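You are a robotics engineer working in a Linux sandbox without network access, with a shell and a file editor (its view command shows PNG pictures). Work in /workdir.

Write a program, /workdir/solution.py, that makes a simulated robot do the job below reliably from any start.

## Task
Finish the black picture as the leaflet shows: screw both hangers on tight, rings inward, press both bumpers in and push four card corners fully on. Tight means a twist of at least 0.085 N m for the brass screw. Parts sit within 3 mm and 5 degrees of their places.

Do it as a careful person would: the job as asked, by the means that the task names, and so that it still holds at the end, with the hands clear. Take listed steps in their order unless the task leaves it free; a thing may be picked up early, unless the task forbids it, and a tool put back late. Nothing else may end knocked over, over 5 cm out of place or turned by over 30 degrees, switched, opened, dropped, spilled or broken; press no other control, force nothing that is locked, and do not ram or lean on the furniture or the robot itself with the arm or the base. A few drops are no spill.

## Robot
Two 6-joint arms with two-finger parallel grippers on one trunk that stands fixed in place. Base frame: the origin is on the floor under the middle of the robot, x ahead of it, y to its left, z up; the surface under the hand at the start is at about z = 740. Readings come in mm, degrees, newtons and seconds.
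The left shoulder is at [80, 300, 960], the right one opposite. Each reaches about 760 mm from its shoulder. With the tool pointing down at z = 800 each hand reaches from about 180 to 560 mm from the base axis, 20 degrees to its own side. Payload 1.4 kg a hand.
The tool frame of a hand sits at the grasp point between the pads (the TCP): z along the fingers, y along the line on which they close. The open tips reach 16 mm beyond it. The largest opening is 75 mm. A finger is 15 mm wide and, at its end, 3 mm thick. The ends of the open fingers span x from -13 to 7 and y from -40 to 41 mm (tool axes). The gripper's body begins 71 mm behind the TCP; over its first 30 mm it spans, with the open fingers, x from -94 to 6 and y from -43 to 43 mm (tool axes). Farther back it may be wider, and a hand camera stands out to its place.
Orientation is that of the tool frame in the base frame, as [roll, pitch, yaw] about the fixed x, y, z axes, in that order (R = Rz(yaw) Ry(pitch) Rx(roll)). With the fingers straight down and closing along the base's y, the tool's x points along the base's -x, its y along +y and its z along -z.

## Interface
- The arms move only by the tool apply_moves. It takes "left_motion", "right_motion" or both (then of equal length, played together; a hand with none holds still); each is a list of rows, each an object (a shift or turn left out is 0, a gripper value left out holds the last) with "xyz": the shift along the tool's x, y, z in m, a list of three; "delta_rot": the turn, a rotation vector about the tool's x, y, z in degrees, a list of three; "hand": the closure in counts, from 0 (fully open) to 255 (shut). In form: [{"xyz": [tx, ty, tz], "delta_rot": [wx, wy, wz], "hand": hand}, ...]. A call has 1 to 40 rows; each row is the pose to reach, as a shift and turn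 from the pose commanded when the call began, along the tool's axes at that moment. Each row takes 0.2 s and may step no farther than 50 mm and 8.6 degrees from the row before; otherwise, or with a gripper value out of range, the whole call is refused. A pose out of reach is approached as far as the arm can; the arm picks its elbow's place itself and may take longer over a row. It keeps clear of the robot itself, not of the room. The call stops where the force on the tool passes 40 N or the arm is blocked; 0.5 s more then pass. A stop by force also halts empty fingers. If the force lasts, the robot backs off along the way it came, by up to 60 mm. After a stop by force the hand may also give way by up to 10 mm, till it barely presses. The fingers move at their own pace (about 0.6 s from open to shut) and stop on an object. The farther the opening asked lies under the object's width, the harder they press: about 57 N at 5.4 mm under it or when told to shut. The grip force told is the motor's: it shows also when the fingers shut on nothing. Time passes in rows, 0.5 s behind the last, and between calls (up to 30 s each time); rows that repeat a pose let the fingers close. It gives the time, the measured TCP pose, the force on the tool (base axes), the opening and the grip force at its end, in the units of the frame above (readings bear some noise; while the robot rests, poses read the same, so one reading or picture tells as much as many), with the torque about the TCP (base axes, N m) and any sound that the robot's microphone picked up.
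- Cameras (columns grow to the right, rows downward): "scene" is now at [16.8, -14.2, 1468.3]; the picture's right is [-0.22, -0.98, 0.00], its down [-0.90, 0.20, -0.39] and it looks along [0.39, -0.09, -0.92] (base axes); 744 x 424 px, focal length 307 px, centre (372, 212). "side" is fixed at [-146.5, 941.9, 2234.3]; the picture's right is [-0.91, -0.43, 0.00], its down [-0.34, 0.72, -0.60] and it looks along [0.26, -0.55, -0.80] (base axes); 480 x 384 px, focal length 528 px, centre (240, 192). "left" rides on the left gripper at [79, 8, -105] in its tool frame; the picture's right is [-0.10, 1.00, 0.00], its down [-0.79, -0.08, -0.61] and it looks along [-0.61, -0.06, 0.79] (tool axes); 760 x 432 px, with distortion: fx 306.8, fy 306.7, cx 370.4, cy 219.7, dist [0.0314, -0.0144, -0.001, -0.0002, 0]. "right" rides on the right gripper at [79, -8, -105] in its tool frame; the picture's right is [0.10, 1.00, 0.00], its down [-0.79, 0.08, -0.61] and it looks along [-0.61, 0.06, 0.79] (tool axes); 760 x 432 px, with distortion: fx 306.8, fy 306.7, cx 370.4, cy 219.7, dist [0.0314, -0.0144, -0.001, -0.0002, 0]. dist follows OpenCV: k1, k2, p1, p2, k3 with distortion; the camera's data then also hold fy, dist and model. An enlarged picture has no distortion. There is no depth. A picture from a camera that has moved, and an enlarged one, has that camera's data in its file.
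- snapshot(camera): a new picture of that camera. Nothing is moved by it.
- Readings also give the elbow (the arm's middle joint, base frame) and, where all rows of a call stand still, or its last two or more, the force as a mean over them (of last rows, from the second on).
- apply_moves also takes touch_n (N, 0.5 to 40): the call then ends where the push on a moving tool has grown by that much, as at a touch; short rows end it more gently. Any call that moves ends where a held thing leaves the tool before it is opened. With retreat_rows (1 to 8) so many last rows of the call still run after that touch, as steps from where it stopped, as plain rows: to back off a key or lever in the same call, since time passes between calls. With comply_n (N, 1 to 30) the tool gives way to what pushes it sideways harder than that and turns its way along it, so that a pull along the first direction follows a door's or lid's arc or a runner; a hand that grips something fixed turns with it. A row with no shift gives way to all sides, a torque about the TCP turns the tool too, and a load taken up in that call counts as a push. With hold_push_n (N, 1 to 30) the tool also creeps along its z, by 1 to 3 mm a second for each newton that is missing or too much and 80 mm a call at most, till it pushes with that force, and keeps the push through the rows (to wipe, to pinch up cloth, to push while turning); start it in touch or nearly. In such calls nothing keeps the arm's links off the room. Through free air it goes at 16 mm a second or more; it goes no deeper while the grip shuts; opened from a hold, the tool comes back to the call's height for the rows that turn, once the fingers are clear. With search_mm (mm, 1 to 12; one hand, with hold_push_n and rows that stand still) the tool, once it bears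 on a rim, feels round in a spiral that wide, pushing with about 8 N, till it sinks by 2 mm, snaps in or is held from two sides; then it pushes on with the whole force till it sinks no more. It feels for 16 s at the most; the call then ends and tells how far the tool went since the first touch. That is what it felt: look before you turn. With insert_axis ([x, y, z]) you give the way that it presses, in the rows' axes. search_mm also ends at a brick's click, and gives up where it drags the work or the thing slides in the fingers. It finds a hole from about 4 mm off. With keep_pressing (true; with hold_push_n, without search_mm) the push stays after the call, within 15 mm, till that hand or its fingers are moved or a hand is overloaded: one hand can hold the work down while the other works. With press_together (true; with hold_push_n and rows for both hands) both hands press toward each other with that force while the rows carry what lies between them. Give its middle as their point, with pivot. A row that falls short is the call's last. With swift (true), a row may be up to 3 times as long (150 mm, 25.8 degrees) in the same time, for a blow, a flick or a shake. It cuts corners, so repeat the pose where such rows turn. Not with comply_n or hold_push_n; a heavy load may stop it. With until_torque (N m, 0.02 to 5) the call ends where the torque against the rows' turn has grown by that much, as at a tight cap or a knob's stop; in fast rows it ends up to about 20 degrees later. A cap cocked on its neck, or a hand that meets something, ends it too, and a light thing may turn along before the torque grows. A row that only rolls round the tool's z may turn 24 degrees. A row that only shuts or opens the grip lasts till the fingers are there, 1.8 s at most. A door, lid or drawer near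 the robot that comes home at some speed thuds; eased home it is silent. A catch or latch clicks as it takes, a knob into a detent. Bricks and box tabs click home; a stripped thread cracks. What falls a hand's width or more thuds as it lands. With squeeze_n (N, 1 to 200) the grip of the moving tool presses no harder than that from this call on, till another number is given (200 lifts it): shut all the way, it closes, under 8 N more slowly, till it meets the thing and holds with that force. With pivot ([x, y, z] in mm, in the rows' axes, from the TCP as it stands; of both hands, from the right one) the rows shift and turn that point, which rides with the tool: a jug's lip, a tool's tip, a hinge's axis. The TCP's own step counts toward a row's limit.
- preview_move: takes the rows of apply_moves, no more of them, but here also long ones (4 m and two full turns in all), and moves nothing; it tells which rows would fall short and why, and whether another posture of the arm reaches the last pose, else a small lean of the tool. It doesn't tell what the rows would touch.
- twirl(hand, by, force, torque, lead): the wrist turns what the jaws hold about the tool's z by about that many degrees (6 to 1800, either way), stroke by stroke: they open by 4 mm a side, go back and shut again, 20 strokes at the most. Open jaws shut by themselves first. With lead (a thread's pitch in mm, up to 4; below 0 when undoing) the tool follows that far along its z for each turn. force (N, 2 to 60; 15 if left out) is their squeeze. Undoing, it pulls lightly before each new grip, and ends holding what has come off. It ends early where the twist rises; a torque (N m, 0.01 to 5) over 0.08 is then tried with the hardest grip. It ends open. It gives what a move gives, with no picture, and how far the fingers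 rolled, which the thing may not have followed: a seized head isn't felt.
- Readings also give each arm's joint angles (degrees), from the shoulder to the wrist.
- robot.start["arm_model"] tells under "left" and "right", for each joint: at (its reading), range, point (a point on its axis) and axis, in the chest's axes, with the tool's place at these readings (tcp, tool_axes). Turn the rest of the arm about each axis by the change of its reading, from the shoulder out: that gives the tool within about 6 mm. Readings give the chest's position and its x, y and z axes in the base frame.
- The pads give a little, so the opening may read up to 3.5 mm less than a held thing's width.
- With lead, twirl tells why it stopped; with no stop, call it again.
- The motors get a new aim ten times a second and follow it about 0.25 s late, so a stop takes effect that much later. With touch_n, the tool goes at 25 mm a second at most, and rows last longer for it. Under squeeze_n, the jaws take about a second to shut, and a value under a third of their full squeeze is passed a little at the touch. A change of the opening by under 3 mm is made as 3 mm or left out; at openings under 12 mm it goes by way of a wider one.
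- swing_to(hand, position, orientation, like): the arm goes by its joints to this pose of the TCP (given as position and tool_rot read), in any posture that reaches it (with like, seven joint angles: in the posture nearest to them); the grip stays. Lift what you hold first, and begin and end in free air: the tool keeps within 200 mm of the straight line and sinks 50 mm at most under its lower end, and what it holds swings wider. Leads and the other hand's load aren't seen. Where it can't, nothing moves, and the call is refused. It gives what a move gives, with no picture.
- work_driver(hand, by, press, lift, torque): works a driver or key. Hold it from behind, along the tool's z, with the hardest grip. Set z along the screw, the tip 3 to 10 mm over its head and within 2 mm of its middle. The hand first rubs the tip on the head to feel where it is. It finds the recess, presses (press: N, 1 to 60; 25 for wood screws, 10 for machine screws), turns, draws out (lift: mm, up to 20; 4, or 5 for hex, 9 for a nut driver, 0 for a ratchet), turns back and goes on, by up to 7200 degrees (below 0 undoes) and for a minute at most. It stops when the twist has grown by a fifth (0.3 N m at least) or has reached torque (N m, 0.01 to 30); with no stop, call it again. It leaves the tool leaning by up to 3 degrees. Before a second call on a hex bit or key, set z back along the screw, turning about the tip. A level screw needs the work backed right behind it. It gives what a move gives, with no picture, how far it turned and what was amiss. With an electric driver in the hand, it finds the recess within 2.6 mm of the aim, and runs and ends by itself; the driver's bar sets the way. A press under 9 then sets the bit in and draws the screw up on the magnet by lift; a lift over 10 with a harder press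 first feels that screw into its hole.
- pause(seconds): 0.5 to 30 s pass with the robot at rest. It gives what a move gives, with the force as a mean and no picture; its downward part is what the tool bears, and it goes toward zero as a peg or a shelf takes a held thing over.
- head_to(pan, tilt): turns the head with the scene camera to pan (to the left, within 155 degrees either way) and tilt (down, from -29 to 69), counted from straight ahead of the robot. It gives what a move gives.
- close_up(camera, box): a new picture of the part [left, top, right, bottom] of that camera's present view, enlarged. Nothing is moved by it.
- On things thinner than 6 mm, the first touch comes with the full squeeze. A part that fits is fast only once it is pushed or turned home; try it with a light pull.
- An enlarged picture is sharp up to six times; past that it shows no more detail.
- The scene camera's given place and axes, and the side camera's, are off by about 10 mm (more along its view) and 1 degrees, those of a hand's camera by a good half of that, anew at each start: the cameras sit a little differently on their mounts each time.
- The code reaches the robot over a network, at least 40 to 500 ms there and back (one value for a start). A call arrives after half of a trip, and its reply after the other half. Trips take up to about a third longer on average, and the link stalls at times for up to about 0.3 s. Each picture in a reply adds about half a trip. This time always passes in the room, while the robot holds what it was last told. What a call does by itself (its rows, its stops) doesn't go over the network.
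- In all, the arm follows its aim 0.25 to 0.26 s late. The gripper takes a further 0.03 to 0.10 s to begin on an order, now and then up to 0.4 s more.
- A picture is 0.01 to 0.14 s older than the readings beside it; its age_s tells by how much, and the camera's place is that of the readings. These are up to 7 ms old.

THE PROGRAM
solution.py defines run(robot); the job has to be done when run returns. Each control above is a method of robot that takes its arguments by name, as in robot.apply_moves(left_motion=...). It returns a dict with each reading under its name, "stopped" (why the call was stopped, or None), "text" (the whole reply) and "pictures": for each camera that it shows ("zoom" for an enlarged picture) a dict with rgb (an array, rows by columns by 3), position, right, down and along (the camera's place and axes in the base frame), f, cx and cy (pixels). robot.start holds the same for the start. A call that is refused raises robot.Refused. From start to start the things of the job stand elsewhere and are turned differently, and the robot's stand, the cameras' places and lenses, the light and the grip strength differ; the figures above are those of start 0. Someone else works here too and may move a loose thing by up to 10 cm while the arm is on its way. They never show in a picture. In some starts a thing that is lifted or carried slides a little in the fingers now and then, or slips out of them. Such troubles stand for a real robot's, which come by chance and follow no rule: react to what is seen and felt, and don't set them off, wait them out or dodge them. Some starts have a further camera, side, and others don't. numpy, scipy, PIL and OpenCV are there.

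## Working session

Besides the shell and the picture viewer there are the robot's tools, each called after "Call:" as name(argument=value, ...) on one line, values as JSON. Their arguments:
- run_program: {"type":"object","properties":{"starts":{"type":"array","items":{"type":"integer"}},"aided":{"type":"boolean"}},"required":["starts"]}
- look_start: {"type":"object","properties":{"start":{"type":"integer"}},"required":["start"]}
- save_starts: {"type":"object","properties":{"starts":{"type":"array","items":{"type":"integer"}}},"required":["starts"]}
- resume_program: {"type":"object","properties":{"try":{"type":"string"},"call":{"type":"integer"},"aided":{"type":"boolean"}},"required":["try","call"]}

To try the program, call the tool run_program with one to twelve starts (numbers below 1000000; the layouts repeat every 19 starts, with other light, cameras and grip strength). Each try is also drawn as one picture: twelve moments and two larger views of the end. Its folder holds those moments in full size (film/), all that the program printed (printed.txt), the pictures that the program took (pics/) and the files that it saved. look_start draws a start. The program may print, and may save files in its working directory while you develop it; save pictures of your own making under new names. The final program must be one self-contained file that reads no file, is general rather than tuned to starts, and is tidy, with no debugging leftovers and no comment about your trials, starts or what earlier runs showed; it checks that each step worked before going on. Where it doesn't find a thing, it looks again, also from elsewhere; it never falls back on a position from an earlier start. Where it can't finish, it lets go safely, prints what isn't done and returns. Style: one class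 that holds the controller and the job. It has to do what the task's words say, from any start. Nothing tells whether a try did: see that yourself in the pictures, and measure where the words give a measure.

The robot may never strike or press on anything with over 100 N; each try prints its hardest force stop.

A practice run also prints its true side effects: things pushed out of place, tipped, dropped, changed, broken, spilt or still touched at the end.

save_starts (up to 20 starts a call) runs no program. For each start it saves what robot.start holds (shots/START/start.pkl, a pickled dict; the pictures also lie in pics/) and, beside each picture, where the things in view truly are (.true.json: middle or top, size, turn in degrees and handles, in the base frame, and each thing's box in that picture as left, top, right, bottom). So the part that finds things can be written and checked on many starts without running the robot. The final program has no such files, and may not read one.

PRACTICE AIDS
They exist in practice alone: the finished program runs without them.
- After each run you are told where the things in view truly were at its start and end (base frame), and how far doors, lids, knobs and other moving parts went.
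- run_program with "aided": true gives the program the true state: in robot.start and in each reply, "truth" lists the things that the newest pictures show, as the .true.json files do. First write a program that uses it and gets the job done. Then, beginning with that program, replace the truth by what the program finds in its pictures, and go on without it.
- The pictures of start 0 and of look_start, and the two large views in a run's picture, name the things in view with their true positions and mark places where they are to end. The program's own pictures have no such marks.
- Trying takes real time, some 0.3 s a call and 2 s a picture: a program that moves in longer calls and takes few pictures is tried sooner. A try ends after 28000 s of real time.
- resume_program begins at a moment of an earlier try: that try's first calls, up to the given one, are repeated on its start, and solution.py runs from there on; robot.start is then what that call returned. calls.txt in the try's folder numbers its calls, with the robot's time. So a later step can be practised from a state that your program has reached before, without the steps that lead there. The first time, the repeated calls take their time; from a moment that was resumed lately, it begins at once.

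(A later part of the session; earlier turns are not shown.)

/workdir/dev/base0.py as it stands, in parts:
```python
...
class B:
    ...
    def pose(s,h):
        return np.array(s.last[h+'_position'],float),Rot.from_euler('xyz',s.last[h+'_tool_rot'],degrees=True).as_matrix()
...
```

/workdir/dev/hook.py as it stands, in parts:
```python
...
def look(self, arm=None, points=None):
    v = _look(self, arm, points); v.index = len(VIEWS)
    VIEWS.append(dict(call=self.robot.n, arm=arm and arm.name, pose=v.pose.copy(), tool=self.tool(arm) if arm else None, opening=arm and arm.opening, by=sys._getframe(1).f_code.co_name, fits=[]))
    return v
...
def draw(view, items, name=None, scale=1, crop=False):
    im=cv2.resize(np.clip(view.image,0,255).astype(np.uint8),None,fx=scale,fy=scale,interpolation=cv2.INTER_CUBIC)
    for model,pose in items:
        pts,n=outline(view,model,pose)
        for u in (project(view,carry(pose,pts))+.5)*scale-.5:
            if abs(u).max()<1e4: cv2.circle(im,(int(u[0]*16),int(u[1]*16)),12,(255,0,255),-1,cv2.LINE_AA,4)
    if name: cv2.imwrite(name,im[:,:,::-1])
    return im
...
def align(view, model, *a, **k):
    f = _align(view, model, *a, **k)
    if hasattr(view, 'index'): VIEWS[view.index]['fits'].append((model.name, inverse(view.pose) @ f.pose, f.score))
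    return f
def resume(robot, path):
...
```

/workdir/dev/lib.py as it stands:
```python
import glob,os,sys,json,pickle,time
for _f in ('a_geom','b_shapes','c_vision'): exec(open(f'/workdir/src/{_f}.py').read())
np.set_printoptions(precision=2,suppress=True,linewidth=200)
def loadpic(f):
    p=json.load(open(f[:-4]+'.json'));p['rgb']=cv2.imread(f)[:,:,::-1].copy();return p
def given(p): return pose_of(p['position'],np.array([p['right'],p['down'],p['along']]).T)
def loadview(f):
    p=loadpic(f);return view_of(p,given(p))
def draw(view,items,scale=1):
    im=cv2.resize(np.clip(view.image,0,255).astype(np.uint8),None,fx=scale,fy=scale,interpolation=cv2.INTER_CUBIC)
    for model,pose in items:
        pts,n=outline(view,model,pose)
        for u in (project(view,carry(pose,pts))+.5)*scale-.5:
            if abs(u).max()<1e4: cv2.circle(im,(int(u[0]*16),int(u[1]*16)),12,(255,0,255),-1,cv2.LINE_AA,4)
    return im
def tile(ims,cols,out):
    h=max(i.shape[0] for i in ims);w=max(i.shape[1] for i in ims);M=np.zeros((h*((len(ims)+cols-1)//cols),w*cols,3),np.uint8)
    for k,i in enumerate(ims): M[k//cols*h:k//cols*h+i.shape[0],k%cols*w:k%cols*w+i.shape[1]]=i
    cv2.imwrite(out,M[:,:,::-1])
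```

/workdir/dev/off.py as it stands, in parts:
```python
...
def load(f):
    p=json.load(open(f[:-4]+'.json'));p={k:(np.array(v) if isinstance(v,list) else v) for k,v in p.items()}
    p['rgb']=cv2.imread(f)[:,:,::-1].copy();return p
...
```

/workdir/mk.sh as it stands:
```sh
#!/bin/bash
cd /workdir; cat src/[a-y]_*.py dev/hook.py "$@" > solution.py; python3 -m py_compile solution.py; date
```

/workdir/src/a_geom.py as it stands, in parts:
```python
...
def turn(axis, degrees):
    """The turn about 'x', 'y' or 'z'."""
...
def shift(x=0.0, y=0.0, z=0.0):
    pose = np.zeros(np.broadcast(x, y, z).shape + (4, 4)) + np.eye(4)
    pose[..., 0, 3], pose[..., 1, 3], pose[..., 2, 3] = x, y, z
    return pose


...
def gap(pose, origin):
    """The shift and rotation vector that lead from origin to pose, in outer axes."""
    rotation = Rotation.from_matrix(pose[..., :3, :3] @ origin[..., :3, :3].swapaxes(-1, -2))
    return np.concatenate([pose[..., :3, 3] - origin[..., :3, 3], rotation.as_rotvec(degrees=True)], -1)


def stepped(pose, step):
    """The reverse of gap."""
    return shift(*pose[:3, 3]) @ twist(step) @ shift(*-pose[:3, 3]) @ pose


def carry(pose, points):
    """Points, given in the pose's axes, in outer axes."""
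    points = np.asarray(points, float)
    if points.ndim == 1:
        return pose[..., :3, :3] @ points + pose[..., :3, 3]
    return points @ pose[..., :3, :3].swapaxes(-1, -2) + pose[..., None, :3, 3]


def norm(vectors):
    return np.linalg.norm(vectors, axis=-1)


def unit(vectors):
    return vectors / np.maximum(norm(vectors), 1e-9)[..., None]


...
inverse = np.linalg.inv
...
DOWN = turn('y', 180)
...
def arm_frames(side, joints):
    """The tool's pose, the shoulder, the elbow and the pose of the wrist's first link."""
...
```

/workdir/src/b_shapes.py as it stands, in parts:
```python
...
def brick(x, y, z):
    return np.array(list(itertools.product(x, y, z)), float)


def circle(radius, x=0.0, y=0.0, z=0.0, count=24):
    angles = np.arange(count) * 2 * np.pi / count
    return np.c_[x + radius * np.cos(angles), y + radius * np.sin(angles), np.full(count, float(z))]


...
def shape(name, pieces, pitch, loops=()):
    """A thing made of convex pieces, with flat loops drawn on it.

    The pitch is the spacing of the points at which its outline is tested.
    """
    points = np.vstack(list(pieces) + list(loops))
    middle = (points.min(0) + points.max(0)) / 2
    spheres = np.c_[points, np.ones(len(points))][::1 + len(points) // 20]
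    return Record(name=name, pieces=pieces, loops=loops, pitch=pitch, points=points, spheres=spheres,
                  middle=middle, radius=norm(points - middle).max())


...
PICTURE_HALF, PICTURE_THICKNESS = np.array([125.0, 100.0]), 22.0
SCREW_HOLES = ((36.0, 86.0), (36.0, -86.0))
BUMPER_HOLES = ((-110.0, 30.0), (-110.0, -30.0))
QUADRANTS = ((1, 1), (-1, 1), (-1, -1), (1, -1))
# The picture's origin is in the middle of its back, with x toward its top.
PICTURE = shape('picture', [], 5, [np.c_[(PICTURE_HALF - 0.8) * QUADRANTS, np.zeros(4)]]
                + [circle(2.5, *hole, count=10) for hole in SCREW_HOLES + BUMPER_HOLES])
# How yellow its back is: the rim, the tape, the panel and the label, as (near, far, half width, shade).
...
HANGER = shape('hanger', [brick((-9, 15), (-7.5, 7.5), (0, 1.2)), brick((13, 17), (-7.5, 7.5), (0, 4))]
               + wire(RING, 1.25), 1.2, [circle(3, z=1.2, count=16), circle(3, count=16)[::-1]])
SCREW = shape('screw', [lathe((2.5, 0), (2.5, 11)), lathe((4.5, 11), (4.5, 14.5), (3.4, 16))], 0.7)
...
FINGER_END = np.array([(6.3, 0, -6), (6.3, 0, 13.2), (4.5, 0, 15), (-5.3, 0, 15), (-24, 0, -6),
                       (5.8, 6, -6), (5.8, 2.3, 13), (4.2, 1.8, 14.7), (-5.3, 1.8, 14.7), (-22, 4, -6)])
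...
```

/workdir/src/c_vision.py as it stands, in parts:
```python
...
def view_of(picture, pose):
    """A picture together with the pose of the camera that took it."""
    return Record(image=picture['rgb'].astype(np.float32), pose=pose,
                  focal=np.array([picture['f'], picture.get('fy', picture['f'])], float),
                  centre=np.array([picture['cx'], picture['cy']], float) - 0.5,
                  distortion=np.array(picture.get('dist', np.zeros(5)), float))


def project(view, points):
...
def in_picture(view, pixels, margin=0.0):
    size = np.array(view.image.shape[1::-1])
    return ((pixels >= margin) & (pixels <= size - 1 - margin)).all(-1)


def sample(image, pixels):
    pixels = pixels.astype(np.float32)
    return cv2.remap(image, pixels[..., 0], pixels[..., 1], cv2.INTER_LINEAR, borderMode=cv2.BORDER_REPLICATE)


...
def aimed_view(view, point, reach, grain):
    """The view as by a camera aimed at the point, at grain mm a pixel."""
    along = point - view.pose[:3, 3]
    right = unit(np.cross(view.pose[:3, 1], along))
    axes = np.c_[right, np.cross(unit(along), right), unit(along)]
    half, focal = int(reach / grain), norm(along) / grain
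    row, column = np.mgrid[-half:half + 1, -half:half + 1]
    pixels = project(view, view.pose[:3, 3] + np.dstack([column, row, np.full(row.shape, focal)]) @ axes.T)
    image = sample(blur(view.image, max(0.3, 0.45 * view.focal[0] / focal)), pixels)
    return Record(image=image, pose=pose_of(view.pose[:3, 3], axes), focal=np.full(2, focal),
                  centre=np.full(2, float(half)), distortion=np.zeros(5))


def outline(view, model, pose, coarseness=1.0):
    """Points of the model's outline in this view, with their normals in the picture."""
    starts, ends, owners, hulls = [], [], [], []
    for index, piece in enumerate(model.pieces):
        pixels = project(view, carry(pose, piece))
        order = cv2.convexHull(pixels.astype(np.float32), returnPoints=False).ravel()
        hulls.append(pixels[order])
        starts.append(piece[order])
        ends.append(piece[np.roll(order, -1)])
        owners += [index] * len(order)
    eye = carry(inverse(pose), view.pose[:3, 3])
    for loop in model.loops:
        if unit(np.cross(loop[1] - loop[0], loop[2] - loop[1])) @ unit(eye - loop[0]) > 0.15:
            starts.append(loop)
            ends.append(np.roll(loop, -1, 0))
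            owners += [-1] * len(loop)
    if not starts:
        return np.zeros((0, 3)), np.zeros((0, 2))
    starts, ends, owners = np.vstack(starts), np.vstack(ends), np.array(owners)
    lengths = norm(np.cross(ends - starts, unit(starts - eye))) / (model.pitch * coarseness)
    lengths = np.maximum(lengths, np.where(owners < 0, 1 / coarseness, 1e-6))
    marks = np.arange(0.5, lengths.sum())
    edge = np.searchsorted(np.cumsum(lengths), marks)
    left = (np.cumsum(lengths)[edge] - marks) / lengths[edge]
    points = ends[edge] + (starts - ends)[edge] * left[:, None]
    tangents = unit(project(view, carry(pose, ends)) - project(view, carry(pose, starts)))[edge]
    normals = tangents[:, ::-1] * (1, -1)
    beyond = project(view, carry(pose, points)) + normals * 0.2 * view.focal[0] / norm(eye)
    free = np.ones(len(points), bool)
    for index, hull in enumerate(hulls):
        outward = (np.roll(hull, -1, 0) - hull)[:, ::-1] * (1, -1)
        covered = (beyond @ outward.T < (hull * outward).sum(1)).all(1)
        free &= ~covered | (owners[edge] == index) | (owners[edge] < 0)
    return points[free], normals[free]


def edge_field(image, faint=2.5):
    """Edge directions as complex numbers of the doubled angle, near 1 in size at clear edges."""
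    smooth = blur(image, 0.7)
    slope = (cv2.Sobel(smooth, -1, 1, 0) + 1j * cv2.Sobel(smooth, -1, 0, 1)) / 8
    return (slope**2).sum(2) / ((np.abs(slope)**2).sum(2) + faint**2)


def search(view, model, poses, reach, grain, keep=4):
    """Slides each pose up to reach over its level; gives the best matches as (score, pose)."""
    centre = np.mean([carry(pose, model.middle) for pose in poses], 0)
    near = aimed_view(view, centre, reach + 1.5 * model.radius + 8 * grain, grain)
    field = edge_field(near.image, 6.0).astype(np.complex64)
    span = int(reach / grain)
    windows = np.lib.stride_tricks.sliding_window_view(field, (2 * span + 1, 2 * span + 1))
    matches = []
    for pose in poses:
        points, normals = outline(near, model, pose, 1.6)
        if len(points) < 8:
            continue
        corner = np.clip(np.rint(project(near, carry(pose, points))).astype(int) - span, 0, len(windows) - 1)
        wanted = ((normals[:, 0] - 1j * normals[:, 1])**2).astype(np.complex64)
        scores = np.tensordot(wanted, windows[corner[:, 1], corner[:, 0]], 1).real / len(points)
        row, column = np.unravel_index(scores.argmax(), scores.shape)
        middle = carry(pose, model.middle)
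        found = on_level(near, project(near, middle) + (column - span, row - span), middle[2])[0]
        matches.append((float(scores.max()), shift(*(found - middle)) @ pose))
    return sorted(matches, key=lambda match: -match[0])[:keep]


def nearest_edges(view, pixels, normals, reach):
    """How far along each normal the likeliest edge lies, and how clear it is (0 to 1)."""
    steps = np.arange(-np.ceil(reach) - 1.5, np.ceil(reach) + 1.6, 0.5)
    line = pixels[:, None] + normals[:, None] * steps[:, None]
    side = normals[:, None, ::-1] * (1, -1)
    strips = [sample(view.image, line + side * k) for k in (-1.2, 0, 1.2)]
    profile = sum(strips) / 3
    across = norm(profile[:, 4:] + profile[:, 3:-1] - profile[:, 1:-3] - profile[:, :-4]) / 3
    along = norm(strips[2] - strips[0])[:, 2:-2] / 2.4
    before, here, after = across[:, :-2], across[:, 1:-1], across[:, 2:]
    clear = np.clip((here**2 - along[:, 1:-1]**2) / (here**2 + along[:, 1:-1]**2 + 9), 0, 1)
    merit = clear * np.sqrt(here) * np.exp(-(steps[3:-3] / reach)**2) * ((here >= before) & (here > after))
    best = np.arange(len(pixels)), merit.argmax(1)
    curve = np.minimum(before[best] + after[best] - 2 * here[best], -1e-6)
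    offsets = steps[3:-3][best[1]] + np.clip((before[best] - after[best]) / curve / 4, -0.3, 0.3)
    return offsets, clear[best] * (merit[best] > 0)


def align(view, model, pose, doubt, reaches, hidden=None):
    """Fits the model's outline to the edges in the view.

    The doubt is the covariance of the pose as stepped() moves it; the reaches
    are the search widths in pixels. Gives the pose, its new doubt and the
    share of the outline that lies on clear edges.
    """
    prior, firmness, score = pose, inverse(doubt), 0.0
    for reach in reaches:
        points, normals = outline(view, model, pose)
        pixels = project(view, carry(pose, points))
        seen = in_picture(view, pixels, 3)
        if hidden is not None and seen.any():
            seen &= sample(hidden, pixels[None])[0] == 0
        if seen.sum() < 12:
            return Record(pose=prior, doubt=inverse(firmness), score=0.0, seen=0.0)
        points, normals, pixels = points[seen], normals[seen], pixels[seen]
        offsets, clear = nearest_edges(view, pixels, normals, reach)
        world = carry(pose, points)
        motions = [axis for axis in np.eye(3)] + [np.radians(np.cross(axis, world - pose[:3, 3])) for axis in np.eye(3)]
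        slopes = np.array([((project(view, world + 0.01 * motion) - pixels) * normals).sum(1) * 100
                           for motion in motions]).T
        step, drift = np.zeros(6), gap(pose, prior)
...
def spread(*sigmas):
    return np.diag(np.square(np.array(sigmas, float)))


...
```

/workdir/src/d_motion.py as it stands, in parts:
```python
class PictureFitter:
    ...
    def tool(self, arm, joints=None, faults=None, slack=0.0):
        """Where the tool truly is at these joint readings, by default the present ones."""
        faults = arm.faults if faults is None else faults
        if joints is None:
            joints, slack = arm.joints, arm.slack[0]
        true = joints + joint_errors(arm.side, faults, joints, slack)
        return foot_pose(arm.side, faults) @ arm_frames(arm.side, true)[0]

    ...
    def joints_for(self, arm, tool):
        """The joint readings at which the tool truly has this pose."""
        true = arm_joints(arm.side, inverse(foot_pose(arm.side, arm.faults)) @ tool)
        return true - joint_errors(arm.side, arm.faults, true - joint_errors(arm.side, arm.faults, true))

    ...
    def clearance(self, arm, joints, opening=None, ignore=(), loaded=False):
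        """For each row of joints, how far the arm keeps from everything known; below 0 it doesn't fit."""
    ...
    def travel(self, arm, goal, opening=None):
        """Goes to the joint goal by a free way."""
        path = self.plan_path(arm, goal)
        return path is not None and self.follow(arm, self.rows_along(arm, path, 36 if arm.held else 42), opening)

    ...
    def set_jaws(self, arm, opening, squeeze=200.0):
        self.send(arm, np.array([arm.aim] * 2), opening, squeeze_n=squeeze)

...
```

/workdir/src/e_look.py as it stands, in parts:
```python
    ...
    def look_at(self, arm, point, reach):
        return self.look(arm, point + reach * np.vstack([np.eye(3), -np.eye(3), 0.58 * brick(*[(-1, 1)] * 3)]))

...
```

```bash
cd /workdir && cat > dev/t9.py <<'EOF'
exec(open('/workdir/dev/lib.py').read())
L=pickle.load(open('runs/011_start1/log.pkl','rb'))
def jac(q):
    P=arm_frames(-1,q+np.vstack([np.zeros(6),.01*np.eye(6)]))[0];g=gap(P[1:],P[0])/.01
    return np.c_[g[:,:3]/1000*180/np.pi,g[:,3:]]
for l in L[::2]:
    g=gap(arm_frames(-1,l['q'])[0],arm_frames(-1,l['aim'])[0])
    print(l['tag'][0],int(l['tag'][1]),g.round(1),'q-aim',(l['q']-l['aim']).round(1),'tau',(jac(l['q'])@np.r_[l['F'],l['T']]).round(1))
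EOF
python3 dev/t9.py | sed 's/  */ /g'
```

```text
0 4 [ 0.1 -0.6 -1.3 0.1 0.4 0.1] q-aim [-0.2 0.4 -0.3 0.2 0.3 0.2] tau [-0.2 -0.9 -2.2 -1.9 -0.1 -0. ]
0 0 [ 0.1 -0.4 -0.6 0.1 0.4 0.2] q-aim [-0.1 0.4 -0.5 0.4 0.3 0.3] tau [-0.3 -0.7 -0.8 -0.5 -0.1 -0. ]
0 -4 [ 0.2 -0.5 3.2 0.1 0.3 0.2] q-aim [-0.1 0.1 -0.8 0.9 0.2 0.3] tau [-0.4 -1.9 -1.5 -0.4 -0. -0. ]
0 -8 [ 0.3 -0.9 6.9 0.2 0.2 0.1] q-aim [-0.2 -0.3 -1. 1.3 0.3 0.3] tau [ 0.2 -1.4 -0.5 0.4 0.1 -0. ]
0 -12 [ 0.2 -1.8 11. 0.3 -0. -0. ] q-aim [-0.3 -1. -0.8 1.6 0.3 0.3] tau [-0. -3.1 -3.3 -1.6 0.1 -0.1]
0 -16 [-0.1 -0.3 14.8 0.3 -0.1 0.2] q-aim [-0.1 -1.2 -1.3 2.2 0.3 0.3] tau [-0. -3.5 -3.1 -1. 0.1 -0.1]
0 -20 [-0.1 -0.6 18.5 0.3 -0.1 0.1] q-aim [-0.1 -1.5 -1.6 2.8 0.3 0.2] tau [-0.1 -3.4 -1.8 0.3 0.1 -0. ]
0 -24 [-0.1 -0.5 22.3 0.3 -0.1 0.1] q-aim [-0.1 -1.7 -2. 3.5 0.3 0.2] tau [-0. -4.1 -2.2 0.2 0.1 -0. ]
0 -28 [-0.2 -0.4 25.8 0.3 -0.1 0.2] q-aim [-0.1 -2. -2.4 4.1 0.3 0.3] tau [-0.2 -5.6 -3.6 -0.3 0.1 -0.1]
0 -22 [-0.5 -0.2 20.7 0.5 -0.2 0.2] q-aim [-0.1 -1.8 -1.5 2.9 0.3 0.2] tau [-0.2 -3.3 -2. -0. 0. 0. ]
0 -16 [-0.1 -0.6 14.8 0.5 -0.3 0.1] q-aim [-0.2 -1.5 -0.7 1.7 0.3 0.2] tau [-0.4 -2.7 -1.3 0.3 -0. 0. ]
0 -10 [-0.2 -0.7 9. 0.5 -0.3 0.1] q-aim [-0.2 -1.2 0. 0.7 0.3 0.2] tau [-0.1 -1.4 -0.4 0.6 -0. 0. ]
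0 -4 [-0.1 -1.1 3.2 0.5 -0.2 0.1] q-aim [-0.2 -0.8 0.7 -0.3 0.3 0.3] tau [-0.2 0.2 0.6 0.5 -0.1 0.1]
0 2 [-0.7 -1.2 -2.3 0.2 0.2 0.1] q-aim [-0.2 -0.1 0.8 -0.6 0.3 0.2] tau [ 0.2 -0. 0.5 0.6 0.1 0. ]
1 4 [-0.1 0.8 -1.3 -0.2 0.2 -0.1] q-aim [ 0.1 0.4 -0.3 0.2 -0.2 -0.2] tau [ 0.7 0.4 -0.2 -0.3 0.3 -0.1]
1 0 [ 1.5 1.6 2.6 -0. -0.2 -0.1] q-aim [ 0.2 0.1 -0.7 0.5 -0.3 -0.2] tau [ 0.6 -0. 0. 0. 0.2 -0.1]
1 -4 [ 2.6 1.4 5.1 0.2 -0.4 -0.2] q-aim [ 0. -0.2 -0.8 0.5 -0.2 -0.2] tau [ 0.3 -0.4 -0.5 -0.3 0.1 -0.1]
1 -8 [ 2.9 1.7 7.8 0.2 -0.6 -0.1] q-aim [ 0.1 -0.6 -0.8 0.7 -0.2 -0.1] tau [ 0. -1.3 -0.7 -0.1 -0. -0. ]
1 -12 [ 3.3 1.9 11.6 0.3 -0.8 -0.1] q-aim [ 0.1 -1. -1. 1.2 -0.2 -0.1] tau [-0. -1.7 -1. -0.2 -0.1 0. ]
1 -16 [ 5. 2.5 15.2 0.5 -1.2 -0.1] q-aim [ 0.1 -1.3 -1.3 1.4 -0.2 -0. ] tau [ 0.1 -1.8 -1.2 -0.3 0. -0. ]
1 -20 [ 6. 3.1 19. 0.7 -1.4 0. ] q-aim [-0. -1.7 -1.6 1.7 -0. 0. ] tau [ 0.2 -2.3 -1. 0. 0. -0. ]
1 -24 [ 6.8 3.8 23.1 0.8 -1.7 -0.1] q-aim [ 0. -2.1 -1.8 2. -0.1 -0.1] tau [-0. -3.6 -1.4 0.2 -0.1 0. ]
1 -28 [ 8.4 4.1 26.7 1.1 -2.1 -0. ] q-aim [-0. -2.6 -1.8 2. -0. 0. ] tau [ 0.7 -4.6 -2.5 -0.3 0.1 -0. ]
1 -22 [ 8.4 4. 21.2 1.1 -2.2 -0. ] q-aim [-0. -2. -1.3 0.8 -0. 0. ] tau [-0. -2.9 -1.6 -0.2 -0.1 0. ]
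1 -16 [ 8. 4.4 15.6 1.1 -2.2 0.1] q-aim [ 0. -1.4 -0.8 -0.3 -0. 0.1] tau [ 0.4 -1.2 -0.1 0.3 0.1 -0. ]
1 -10 [ 7.9 4. 10. 1.1 -2.1 -0. ] q-aim [-0. -0.8 -0.4 -1.2 -0. 0. ] tau [ 0.1 -0.5 -0.4 -0.2 0. -0. ]
1 -4 [ 4.8 2.1 4.2 0.5 -1.1 -0. ] q-aim [-0. -0.1 -0.4 -0.6 -0.1 0. ] tau [-0. 0.4 0.6 0.3 -0. 0. ]
1 2 [ 1.5 0.5 -1.3 0. -0.2 0. ] q-aim [-0. 0.3 -0.1 -0.4 -0. 0.1] tau [ 0.3 0.1 -1.4 -1.2 0.1 -0.1]
2 4 [-0.6 1.9 -1. 0.1 0.2 0.4] q-aim [ 0.2 0.4 -0.3 0.2 0.2 0.2] tau [-0.1 0.2 -0.8 -0.7 -0.1 -0.1]
2 0 [ 1.6 1.6 2.4 0.2 -0.3 0.1] q-aim [ 0.1 -0. -0.5 0.2 0.2 -0. ] tau [-0.5 -0.4 -0.3 -0.1 -0.1 0. ]
2 -4 [ 2.3 1.8 4.8 0.3 -0.6 0.2] q-aim [ 0.1 -0.3 -0.5 0.2 0.2 0.1] tau [ 0.2 -0.1 -0.2 -0.1 0.1 -0. ]
2 -8 [ 2.9 2.2 8. 0.5 -0.7 0.2] q-aim [ 0.1 -0.7 -0.7 0.5 0.3 0.1] tau [-0.3 -0.6 -0.2 0.1 0. -0. ]
2 -12 [ 3.8 2.4 11.9 0.7 -1.1 0.3] q-aim [ 0. -1.1 -0.8 0.7 0.5 0.1] tau [ 0. -1.2 -0.3 0.2 0.2 -0. ]
2 -16 [ 4.6 3.5 15.6 1.2 -1.3 0.4] q-aim [-0. -1.5 -0.9 0.9 0.9 0.1] tau [-0.1 -1.8 -0.9 -0. 0.3 -0. ]
2 -20 [ 5.6 4.2 19.6 1.5 -1.5 0.4] q-aim [-0.1 -1.9 -1.1 1.1 1.1 -0. ] tau [-0.6 -2.1 -1.4 -0.2 0.1 -0.1]
2 -24 [ 6.3 5.2 22.8 2.2 -1.8 0.5] q-aim [-0.2 -2.3 -1. 1. 1.7 -0. ] tau [-0.4 -2.4 -0.7 0.3 0.3 0. ]
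2 -28 [ 8. 6.1 26.8 2.7 -2.1 0.6] q-aim [-0.3 -2.6 -1.3 1.1 2.2 -0. ] tau [-0.6 -3.6 -2.1 -0.3 0.4 -0.1]
2 -22 [ 8.2 5.1 21. 2.7 -2.1 0.5] q-aim [-0.4 -1.9 -0.9 0. 2.2 0. ] tau [-0.2 -2.1 -0.9 -0. 0.3 0. ]
2 -16 [ 7.6 6.2 15.4 2.7 -2.1 0.6] q-aim [-0.2 -1.2 -0.5 -1.1 2.2 -0. ] tau [ 0. -1.1 -0.3 0.1 0.3 -0. ]
2 -10 [ 7.5 5.4 9.7 2.3 -1.9 0.4] q-aim [-0.2 -0.6 -0.2 -1.7 1.8 -0.1] tau [ 0.2 -0.5 -0.2 -0. 0.2 -0. ]
2 -4 [ 6.1 3.1 4.2 1.5 -1.3 0.1] q-aim [-0.2 -0. -0.1 -1.6 1.1 -0.2] tau [-0. 0.1 -0.9 -0.7 -0.1 -0.1]
2 2 [ 1.1 1.6 -1.4 0.8 -0.1 0. ] q-aim [-0.1 0.4 0.1 -0.8 0.7 -0.1] tau [-0.1 0.6 0.4 0.1 -0.1 0. ]
```

```bash
cd /workdir && python3 show.py 011_start1 1 2 1 8
```

```text
(no output)
```

View /tmp/m.png

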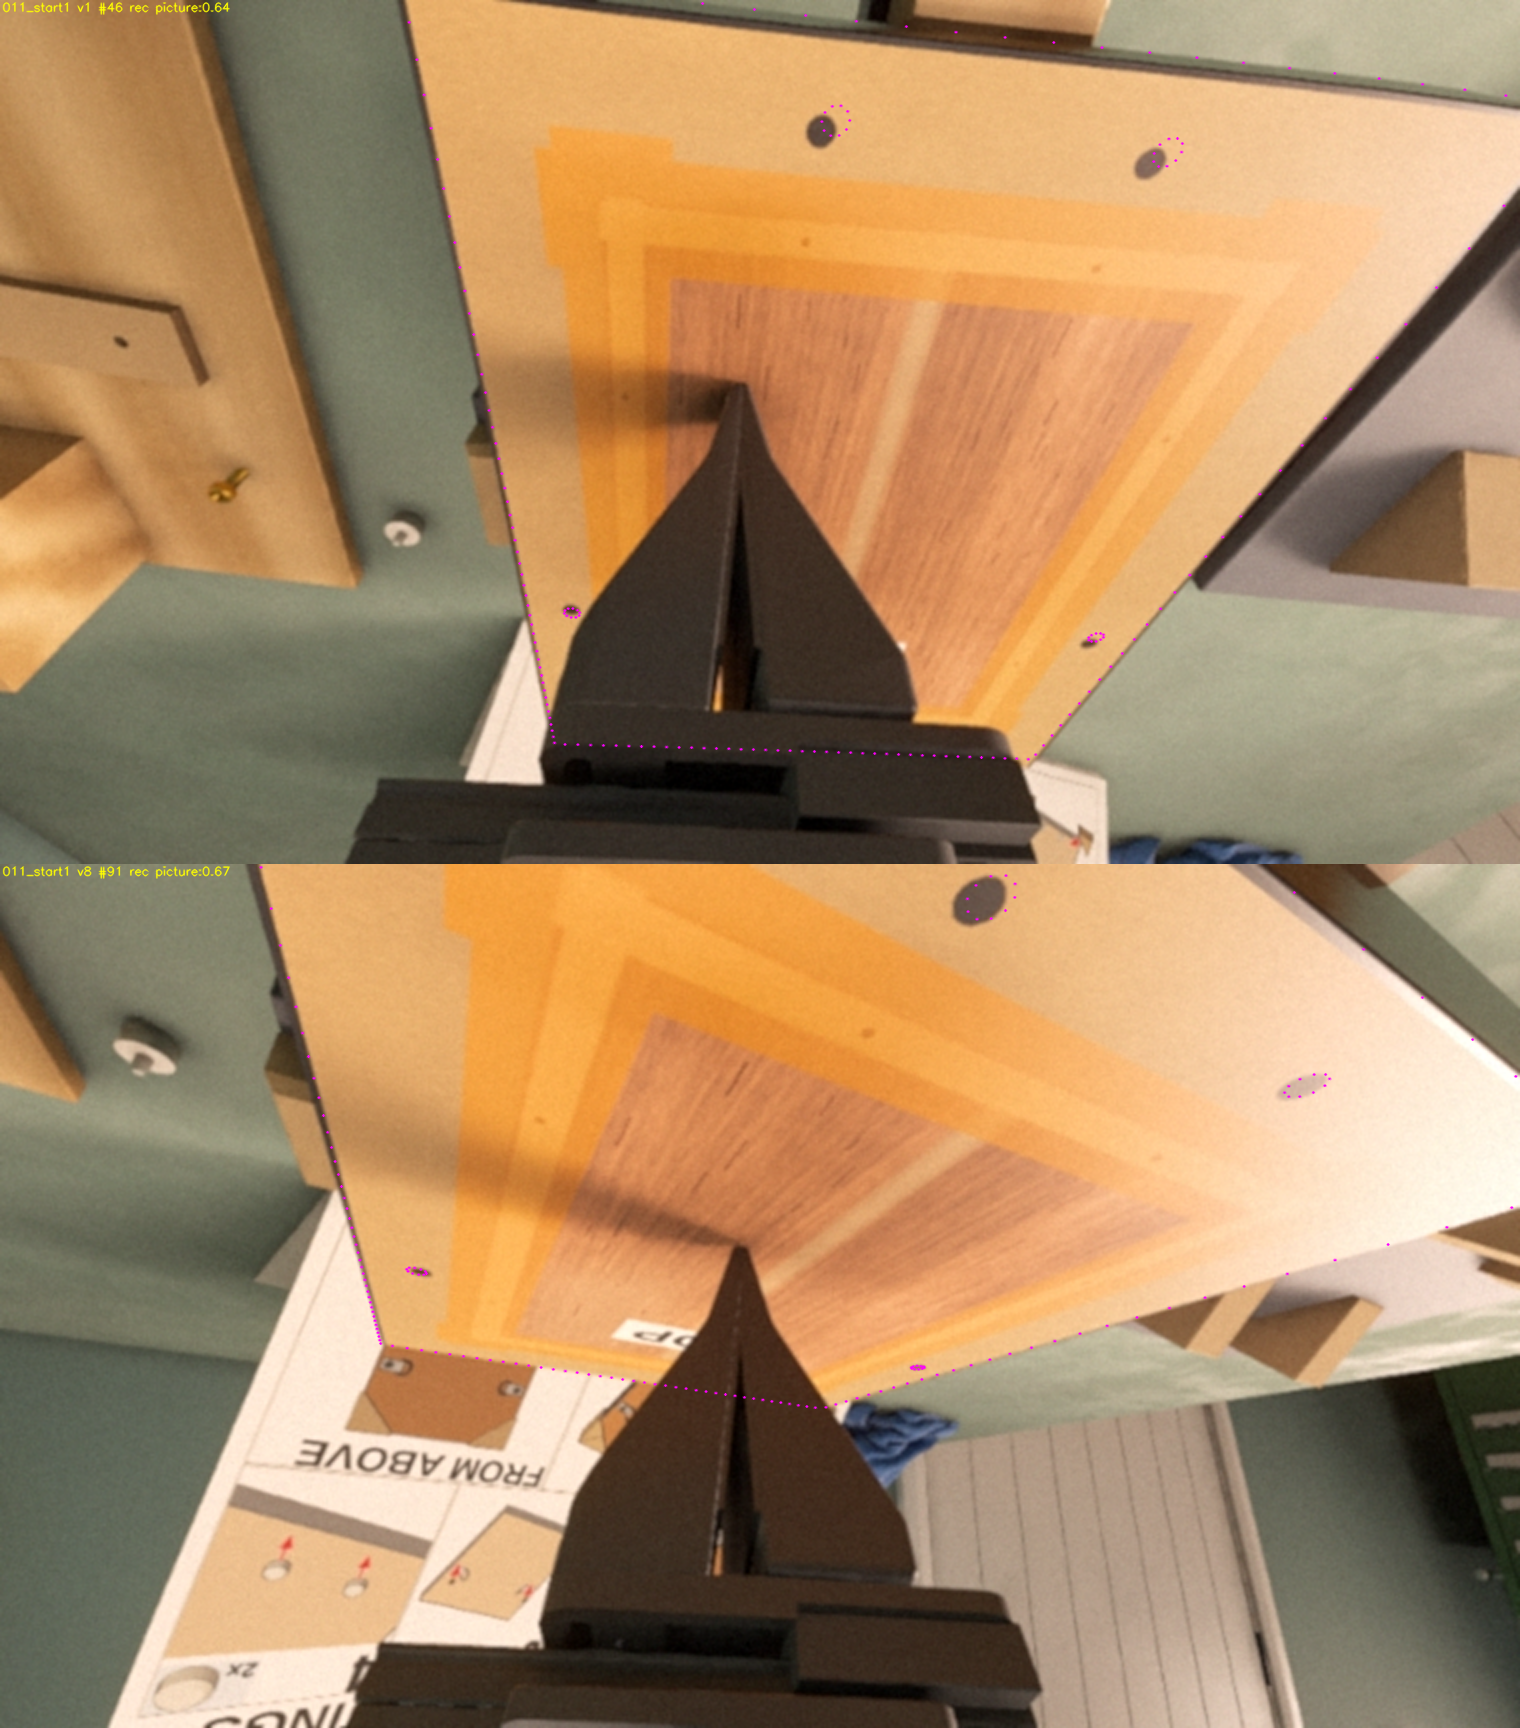

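```bash
cd /workdir && python3 - <<'EOF'
s=open('src/c_vision.py').read()
a=s.index('def outline(');b=s.index('def edge_field')
s=s[:a]+'''def outline(view, model, pose, coarseness=1.0):
    """Points of the model's outline in this view, their outward normals in the picture and their shades.

    A shade of 1 says that the inside is the brighter side, -1 the darker, 0 either.
    """
    starts, ends, owners, shades, hulls = [], [], [], [], []
    for index, piece in enumerate(model.pieces):
        pixels = project(view, carry(pose, piece))
        order = cv2.convexHull(pixels.astype(np.float32), returnPoints=False).ravel()
        hulls.append(pixels[order])
        starts.append(piece[order])
        ends.append(piece[np.roll(order, -1)])
        owners += [index] * len(order)
        shades += [0] * len(order)
    eye = carry(inverse(pose), view.pose[:3, 3])
    for loop, shade in model.loops:
        if unit(np.cross(loop[1] - loop[0], loop[2] - loop[1])) @ unit(eye - loop[0]) > 0.1:
            starts.append(np.roll(loop, -1, 0))
            ends.append(loop)
            owners += [-1] * len(loop)
            shades += [shade] * len(loop)
    if not starts:
        return np.zeros((0, 3)), np.zeros((0, 2)), np.zeros(0)
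    starts, ends, owners = np.vstack(starts), np.vstack(ends), np.array(owners)
    lengths = norm(np.cross(ends - starts, unit(starts - eye))) / (model.pitch * coarseness)
    lengths = np.maximum(lengths, np.where(owners < 0, 1 / coarseness, 1e-6))
    marks = np.arange(0.5, lengths.sum())
    edge = np.searchsorted(np.cumsum(lengths), marks)
    left = (np.cumsum(lengths)[edge] - marks) / lengths[edge]
    points = ends[edge] + (starts - ends)[edge] * left[:, None]
    tangents = unit(project(view, carry(pose, ends)) - project(view, carry(pose, starts)))[edge]
    normals = tangents[:, ::-1] * (1, -1)
    beyond = project(view, carry(pose, points)) + normals * 0.2 * view.focal[0] / norm(eye)
    free = np.ones(len(points), bool)
    for index, hull in enumerate(hulls):
        outward = (np.roll(hull, -1, 0) - hull)[:, ::-1] * (1, -1)
        covered = (beyond @ outward.T < (hull * outward).sum(1)).all(1)
        free &= ~covered | (owners[edge] == index) | (owners[edge] < 0)
    return points[free], normals[free], np.array(shades)[edge][free]


def hide(view, pieces, rim=2):
    """Marks what the convex pieces cover in the view as not to be trusted."""
    for piece in pieces:
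        hull = cv2.convexHull(np.clip(project(view, piece), -1e4, 1e4).astype(np.int32))
        cv2.fillConvexPoly(view.hidden, hull, 1)
        cv2.polylines(view.hidden, [hull], True, 1, 2 * rim)


def in_view(view, pixels):
    """Which of the pixels lie in the picture and are not hidden."""
    inside = in_picture(view, pixels, 3)
    column, row = np.rint(pixels * inside[..., None]).astype(int).T
    return inside & (view.hidden[row, column].T == 0)


'''+s[b:]
s=s.replace('''    return Record(image=picture['rgb'].astype(np.float32), pose=pose,
''','''    return Record(image=picture['rgb'].astype(np.float32), pose=pose, hidden=np.zeros(picture['rgb'].shape[:2], np.uint8),
''')
s=s.replace('''centre=np.full(2, float(half)), distortion=np.zeros(5))''','''centre=np.full(2, float(half)), distortion=np.zeros(5), hidden=~in_view(view, pixels))''')
s=s.replace('''    field = edge_field(near.image, 6.0).astype(np.complex64)
''','''    field = (edge_field(near.image, 6.0) * ~near.hidden).astype(np.complex64)
''')
s=s.replace("points, normals = outline(near, model, pose, 1.6)","points, normals, _ = outline(near, model, pose, 1.6)")
s=s.replace('''def nearest_edges(view, pixels, normals, reach):''','''def nearest_edges(view, pixels, normals, shades, reach):''')
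s=s.replace('''    best = np.arange(len(pixels)), merit.argmax(1)
''','''    merit *= (profile[:, 5:-1] - profile[:, 1:-5]).sum(2) * shades[:, None] <= 0
    best = np.arange(len(pixels)), merit.argmax(1)
''')
s=s.replace('''def align(view, model, pose, doubt, reaches, hidden=None):''','''def align(view, model, pose, doubt, reaches):''')
s=s.replace('''        points, normals = outline(view, model, pose)
        pixels = project(view, carry(pose, points))
        seen = in_picture(view, pixels, 3)
        if hidden is not None and seen.any():
            seen &= sample(hidden, pixels[None])[0] == 0
''','''        points, normals, shades = outline(view, model, pose)
        pixels = project(view, carry(pose, points))
        seen = in_view(view, pixels)
''')
s=s.replace("nearest_edges(view, pixels, normals, reach)","nearest_edges(view, pixels, normals, shades[seen], reach)")
open('src/c_vision.py','w').write(s)
s=open('src/b_shapes.py').read()
s=s.replace("points = np.vstack(list(pieces) + list(loops))","points = np.vstack(list(pieces) + [loop for loop, _ in loops])")
s=s.replace('''PICTURE = shape('picture', [], 5, [np.c_[(PICTURE_HALF - 0.8) * QUADRANTS, np.zeros(4)]]
                + [circle(2.5, *hole, count=10) for hole in SCREW_HOLES + BUMPER_HOLES])''','''PICTURE = shape('picture', [], 5, [(np.c_[(PICTURE_HALF - 0.8) * QUADRANTS, np.zeros(4)], 1)]
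                + [(circle(2.5, *hole, count=16), -1) for hole in SCREW_HOLES + BUMPER_HOLES])''')
s=s.replace("[circle(3, z=1.2, count=16), circle(3, count=16)[::-1]]","[(circle(3, z=1.2, count=16), 0), (circle(3, count=16)[::-1], 0)]")
open('src/b_shapes.py','w').write(s)
EOF
sed -i 's/pts,n=outline/pts,n,_=outline/' dev/lib.py dev/hook.py
cat > dev/e9.py <<'EOF'
def experiment(robot):
    job=resume(robot,'010_start1/state_33.pkl');arm=job.arms[0]
    for k,(x,y,z,yaw,th,ph) in enumerate([(-20,-30,110,10,-5,0),(-70,-60,90,30,15,0)]):
        T=job.picture@shift(x,y,z)@turn('z',yaw)@turn('y',-th)@turn('x',ph)@DOWN
        q=job.joints_for(arm,T);print(q,job.clearance(arm,q))
        if not job.travel(arm,q,75): continue
        job.look(arm)
        for p in [(-115,-70),(-115,70),(-115,0),(36,90),(36,-90),(120,95),(120,-95)]:
            job.look_at(arm,carry(job.picture,(*p,0)),22)
    for o in (75,):
        for s in (1,-1): job.look_at(arm,carry(job.tool(arm),(0,s*o/2,8)),10)
    for o in (40,20,0):
        job.set_jaws(arm,o);print(arm.opening);job.look_at(arm,carry(job.tool(arm),(0,0,8)),10);job.look(arm)
EOF
./mk.sh dev/e9.py
```

```text
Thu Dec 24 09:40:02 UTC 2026
```

Call:
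resume_program(try="010_start1", call=33)

```text
start 1: the program ran to its end; ended at 74 s after 30 calls; force stops 0; side effects: none; picture: runs/012_start1/film.png
truly, at the start (base frame, mm): corner protector middle [418.0, 298.0, 754.0], turned 178.0 degrees; corner protector middle [415.0, 198.0, 754.0], turned 178.0 degrees; corner protector middle [531.0, 194.0, 754.0], turned 178.0 degrees; corner protector middle [534.0, 294.0, 754.0], turned 178.0 degrees; strap hanger middle [349.0, -331.0, 751.0], turned -7.0 degrees; strap hanger middle [432.0, -417.0, 762.0], turned -158.0 degrees; brass screw middle [555.0, -303.0, 759.0], turned 163.0 degrees; wall bumper middle [483.0, -404.0, 759.0], turned 84.0 degrees; brass screw middle [394.0, -350.0, 759.0], turned -105.0 degrees; corner board middle [475.0, 246.0, 745.0], turned -92.0 degrees; electric cross screwdriver middle [572.0, -413.0, 910.0], turned -96.0 degrees; way bar (green end pushed in: it drives in; red: o middle [567.0, -413.0, 859.0], slid to 5.0 (shut -5.0, open 5.0); hanger board middle [491.0, -375.0, 748.0], turned -96.0 degrees; electric cross screwdriver shaft middle [572.0, -414.0, 806.0], turned to -0.0 degrees (shut 0.0, open 360.0); tool block middle [572.0, -414.0, 786.0], turned -96.0 degrees
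truly, at the end (base frame, mm): corner protector middle [418.0, 298.0, 754.0], turned 178.0 degrees; corner protector middle [415.0, 198.0, 754.0], turned 178.0 degrees; corner protector middle [531.0, 194.0, 754.0], turned 178.0 degrees; corner protector middle [534.0, 294.0, 754.0], turned 178.0 degrees; strap hanger middle [349.0, -331.0, 751.0], turned -7.0 degrees; strap hanger middle [432.0, -417.0, 762.0], turned -158.0 degrees; brass screw middle [555.0, -303.0, 759.0], turned 163.0 degrees; wall bumper middle [590.0, -248.0, 748.0], turned -48.0 degrees; black picture frame middle [500.0, -66.0, 813.0], turned -90.0 degrees; picture cradle middle [500.0, -66.0, 777.0], turned -90.0 degrees; hanger board middle [491.0, -375.0, 748.0], turned -96.0 degrees; electric cross screwdriver middle [572.0, -413.0, 910.0], turned -96.0 degrees; tool block middle [572.0, -414.0, 786.0], turned -96.0 degrees; hanger leaflet middle [823.0, -40.0, 873.0], turned -111.0 degrees; corner board middle [475.0, 246.0, 745.0], turned -92.0 degrees
truly, parts that move: way bar (green end pushed in: it drives in; red: o slides from -5 (shut) to 5 (open) mm: 5 at the start, 5 to 5 on the way, 5 at the end; electric cross screwdriver shaft turns from 0 (shut) to 360 (open) degrees: -0 at the start, -0 to -0 on the way, -0 at the end
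```

```bash
cd /workdir && cat runs/012*/out.txt; python3 show.py 012* 4 .5 0:24
```

```text
[ 24.56  68.02  12.86 104.23   0.79 -12.72] [-99.]
[25.59 27.45 84.68 53.16  0.8   5.98] [73.6]
40.1
19.9
0.0
wall 30.385387897491455 cpu 1.013557475 views 24
```

```bash
cd /workdir && cat >> dev/lib.py <<'EOF'
def runviews(d):
    V=pickle.load(open(f'/workdir/runs/{d}/views.pkl','rb'))
    F=sorted(glob.glob(f"/workdir/runs/{d}/pics/*.png"),key=lambda f:int(f.split('/')[-1].split('_')[0]))[-len(V):]
    def get(i):
        v=loadview(F[i]);v.pose=V[i]['pose'].copy();v.info=V[i];return v
    get.n=len(V);get.V=V
    return get
EOF
cat > dev/t10.py <<'EOF'
exec(open('/workdir/dev/lib.py').read())
G=runviews('012_start1');print(G.n)
st=pickle.load(open('runs/010_start1/state_33.pkl','rb'));P=st['picture']
def joint(views,P,free):
    obs=[]
    for v in views:
        f=align(v,PICTURE,P,spread(2,2,1,.1,.1,.1),(25,12,5,3,2))
        pts,n,sh=outline(v,PICTURE,f.pose,.25);px=project(v,carry(f.pose,pts));k=in_view(v,px)
        if k.sum()<5 or f.score<.4: continue
        o,c=nearest_edges(v,px[k],n[k],sh[k],6);g=c>.7
        obs.append((v,pts[k][g],n[k][g],(px[k]+n[k]*o[:,None])[g],sh[k][g]))
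    def F(x):
        Q=stepped(P,x[:6]);r=[]
        for v,p,n,px,sh in obs:
            p=p.copy();e=sh>0
            p[e,0]-=x[6]*np.sign(p[e,0])*(abs(p[e,0])>124.1);p[e,1]-=x[6]*np.sign(p[e,1])*(abs(p[e,1])>99.1)
            for j,h in enumerate(SCREW_HOLES+BUMPER_HOLES):
                m=(norm(p[:,:2]-h)<3)&~e;p[m,:2]=h+(p[m,:2]-h)*(1+x[7]/2.5)+x[8+2*(j//2):10+2*(j//2)]*np.sign(h)
            r.append(((project(v,carry(Q,p))-px)*n).sum(1))
        return np.r_[np.concatenate(r),x[6:]*(0.01 if free else 1000)]
    o=least_squares(F,np.zeros(12),loss='cauchy',f_scale=.4);print(len(obs),o.x,np.median(abs(o.fun)))
    return stepped(P,o.x[:6])
def masked(i):
    v=G(i);T=v.info['tool']
    fin=np.vstack([FINGER_END,brick((-75,7),(0,28),(-62,))])+(0,v.info['opening']/2,0)
    hide(v,[carry(T,fin),carry(T,fin*(1,-1,1)),carry(T,brick((-94,8),(-66,66),(-100,-60)))],5);return v
for b in (0,8):
    vs=[masked(i) for i in range(b,b+8)]
    joint(vs[1:],P,True);Q=joint(vs[1:],P,False)
    f=align(vs[0],PICTURE,P,spread(5,5,5,1.5,1.5,1.5),(8,4,2,2));print('snap',gap(f.pose,Q),f.score,f.seen)
for d in ('009_start1',):
    H=runviews(d);joint([H(1)],P,True)
ims=[]
for i in (1,3,4,16,17,18,20,22):
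    v=G(i);o=v.info['opening']
    M=shape('f',[(FINGER_END+(0,o/2,0))*(1,s,1) for s in (1,-1)],.5)
    ims.append(draw(v,[(M,v.info['tool'])] if i>15 else []))
tile(ims,2,'/tmp/m.png')
EOF
python3 dev/t10.py
```

```text
24
5 [-5.68 -3.79 14.91  0.07  0.3   0.08  9.45 -0.08 -5.1  -8.58  0.    0.  ] 0.08923649566613179
5 [ 1.26  1.18 -0.32  0.03  0.33  0.08 -0.   -0.    0.   -0.    0.    0.  ] 0.14612796917856485
snap [ 0.47  0.08 -0.02 -0.05  0.03 -0.13] 0.8262111906443003 0.4212962962962963
5 [-0.81 -1.99  4.03  0.13 -0.01 -0.13  2.12  0.09 -0.76 -2.26 -2.4  -0.39] 0.12202790991291845
5 [ 1.92  0.44  1.1  -0.21 -0.09 -0.21 -0.   -0.    0.   -0.   -0.    0.  ] 0.28315937754528564
snap [ 0.66  0.11 -0.6   0.51  0.66  0.37] 0.8001874738625687 0.8056872037914692
1 [-11.07   1.31   8.42   0.15  -0.58  -0.03   2.3   -0.05  -0.91  -2.42  -2.6   -0.46] 0.0747955841033845
```

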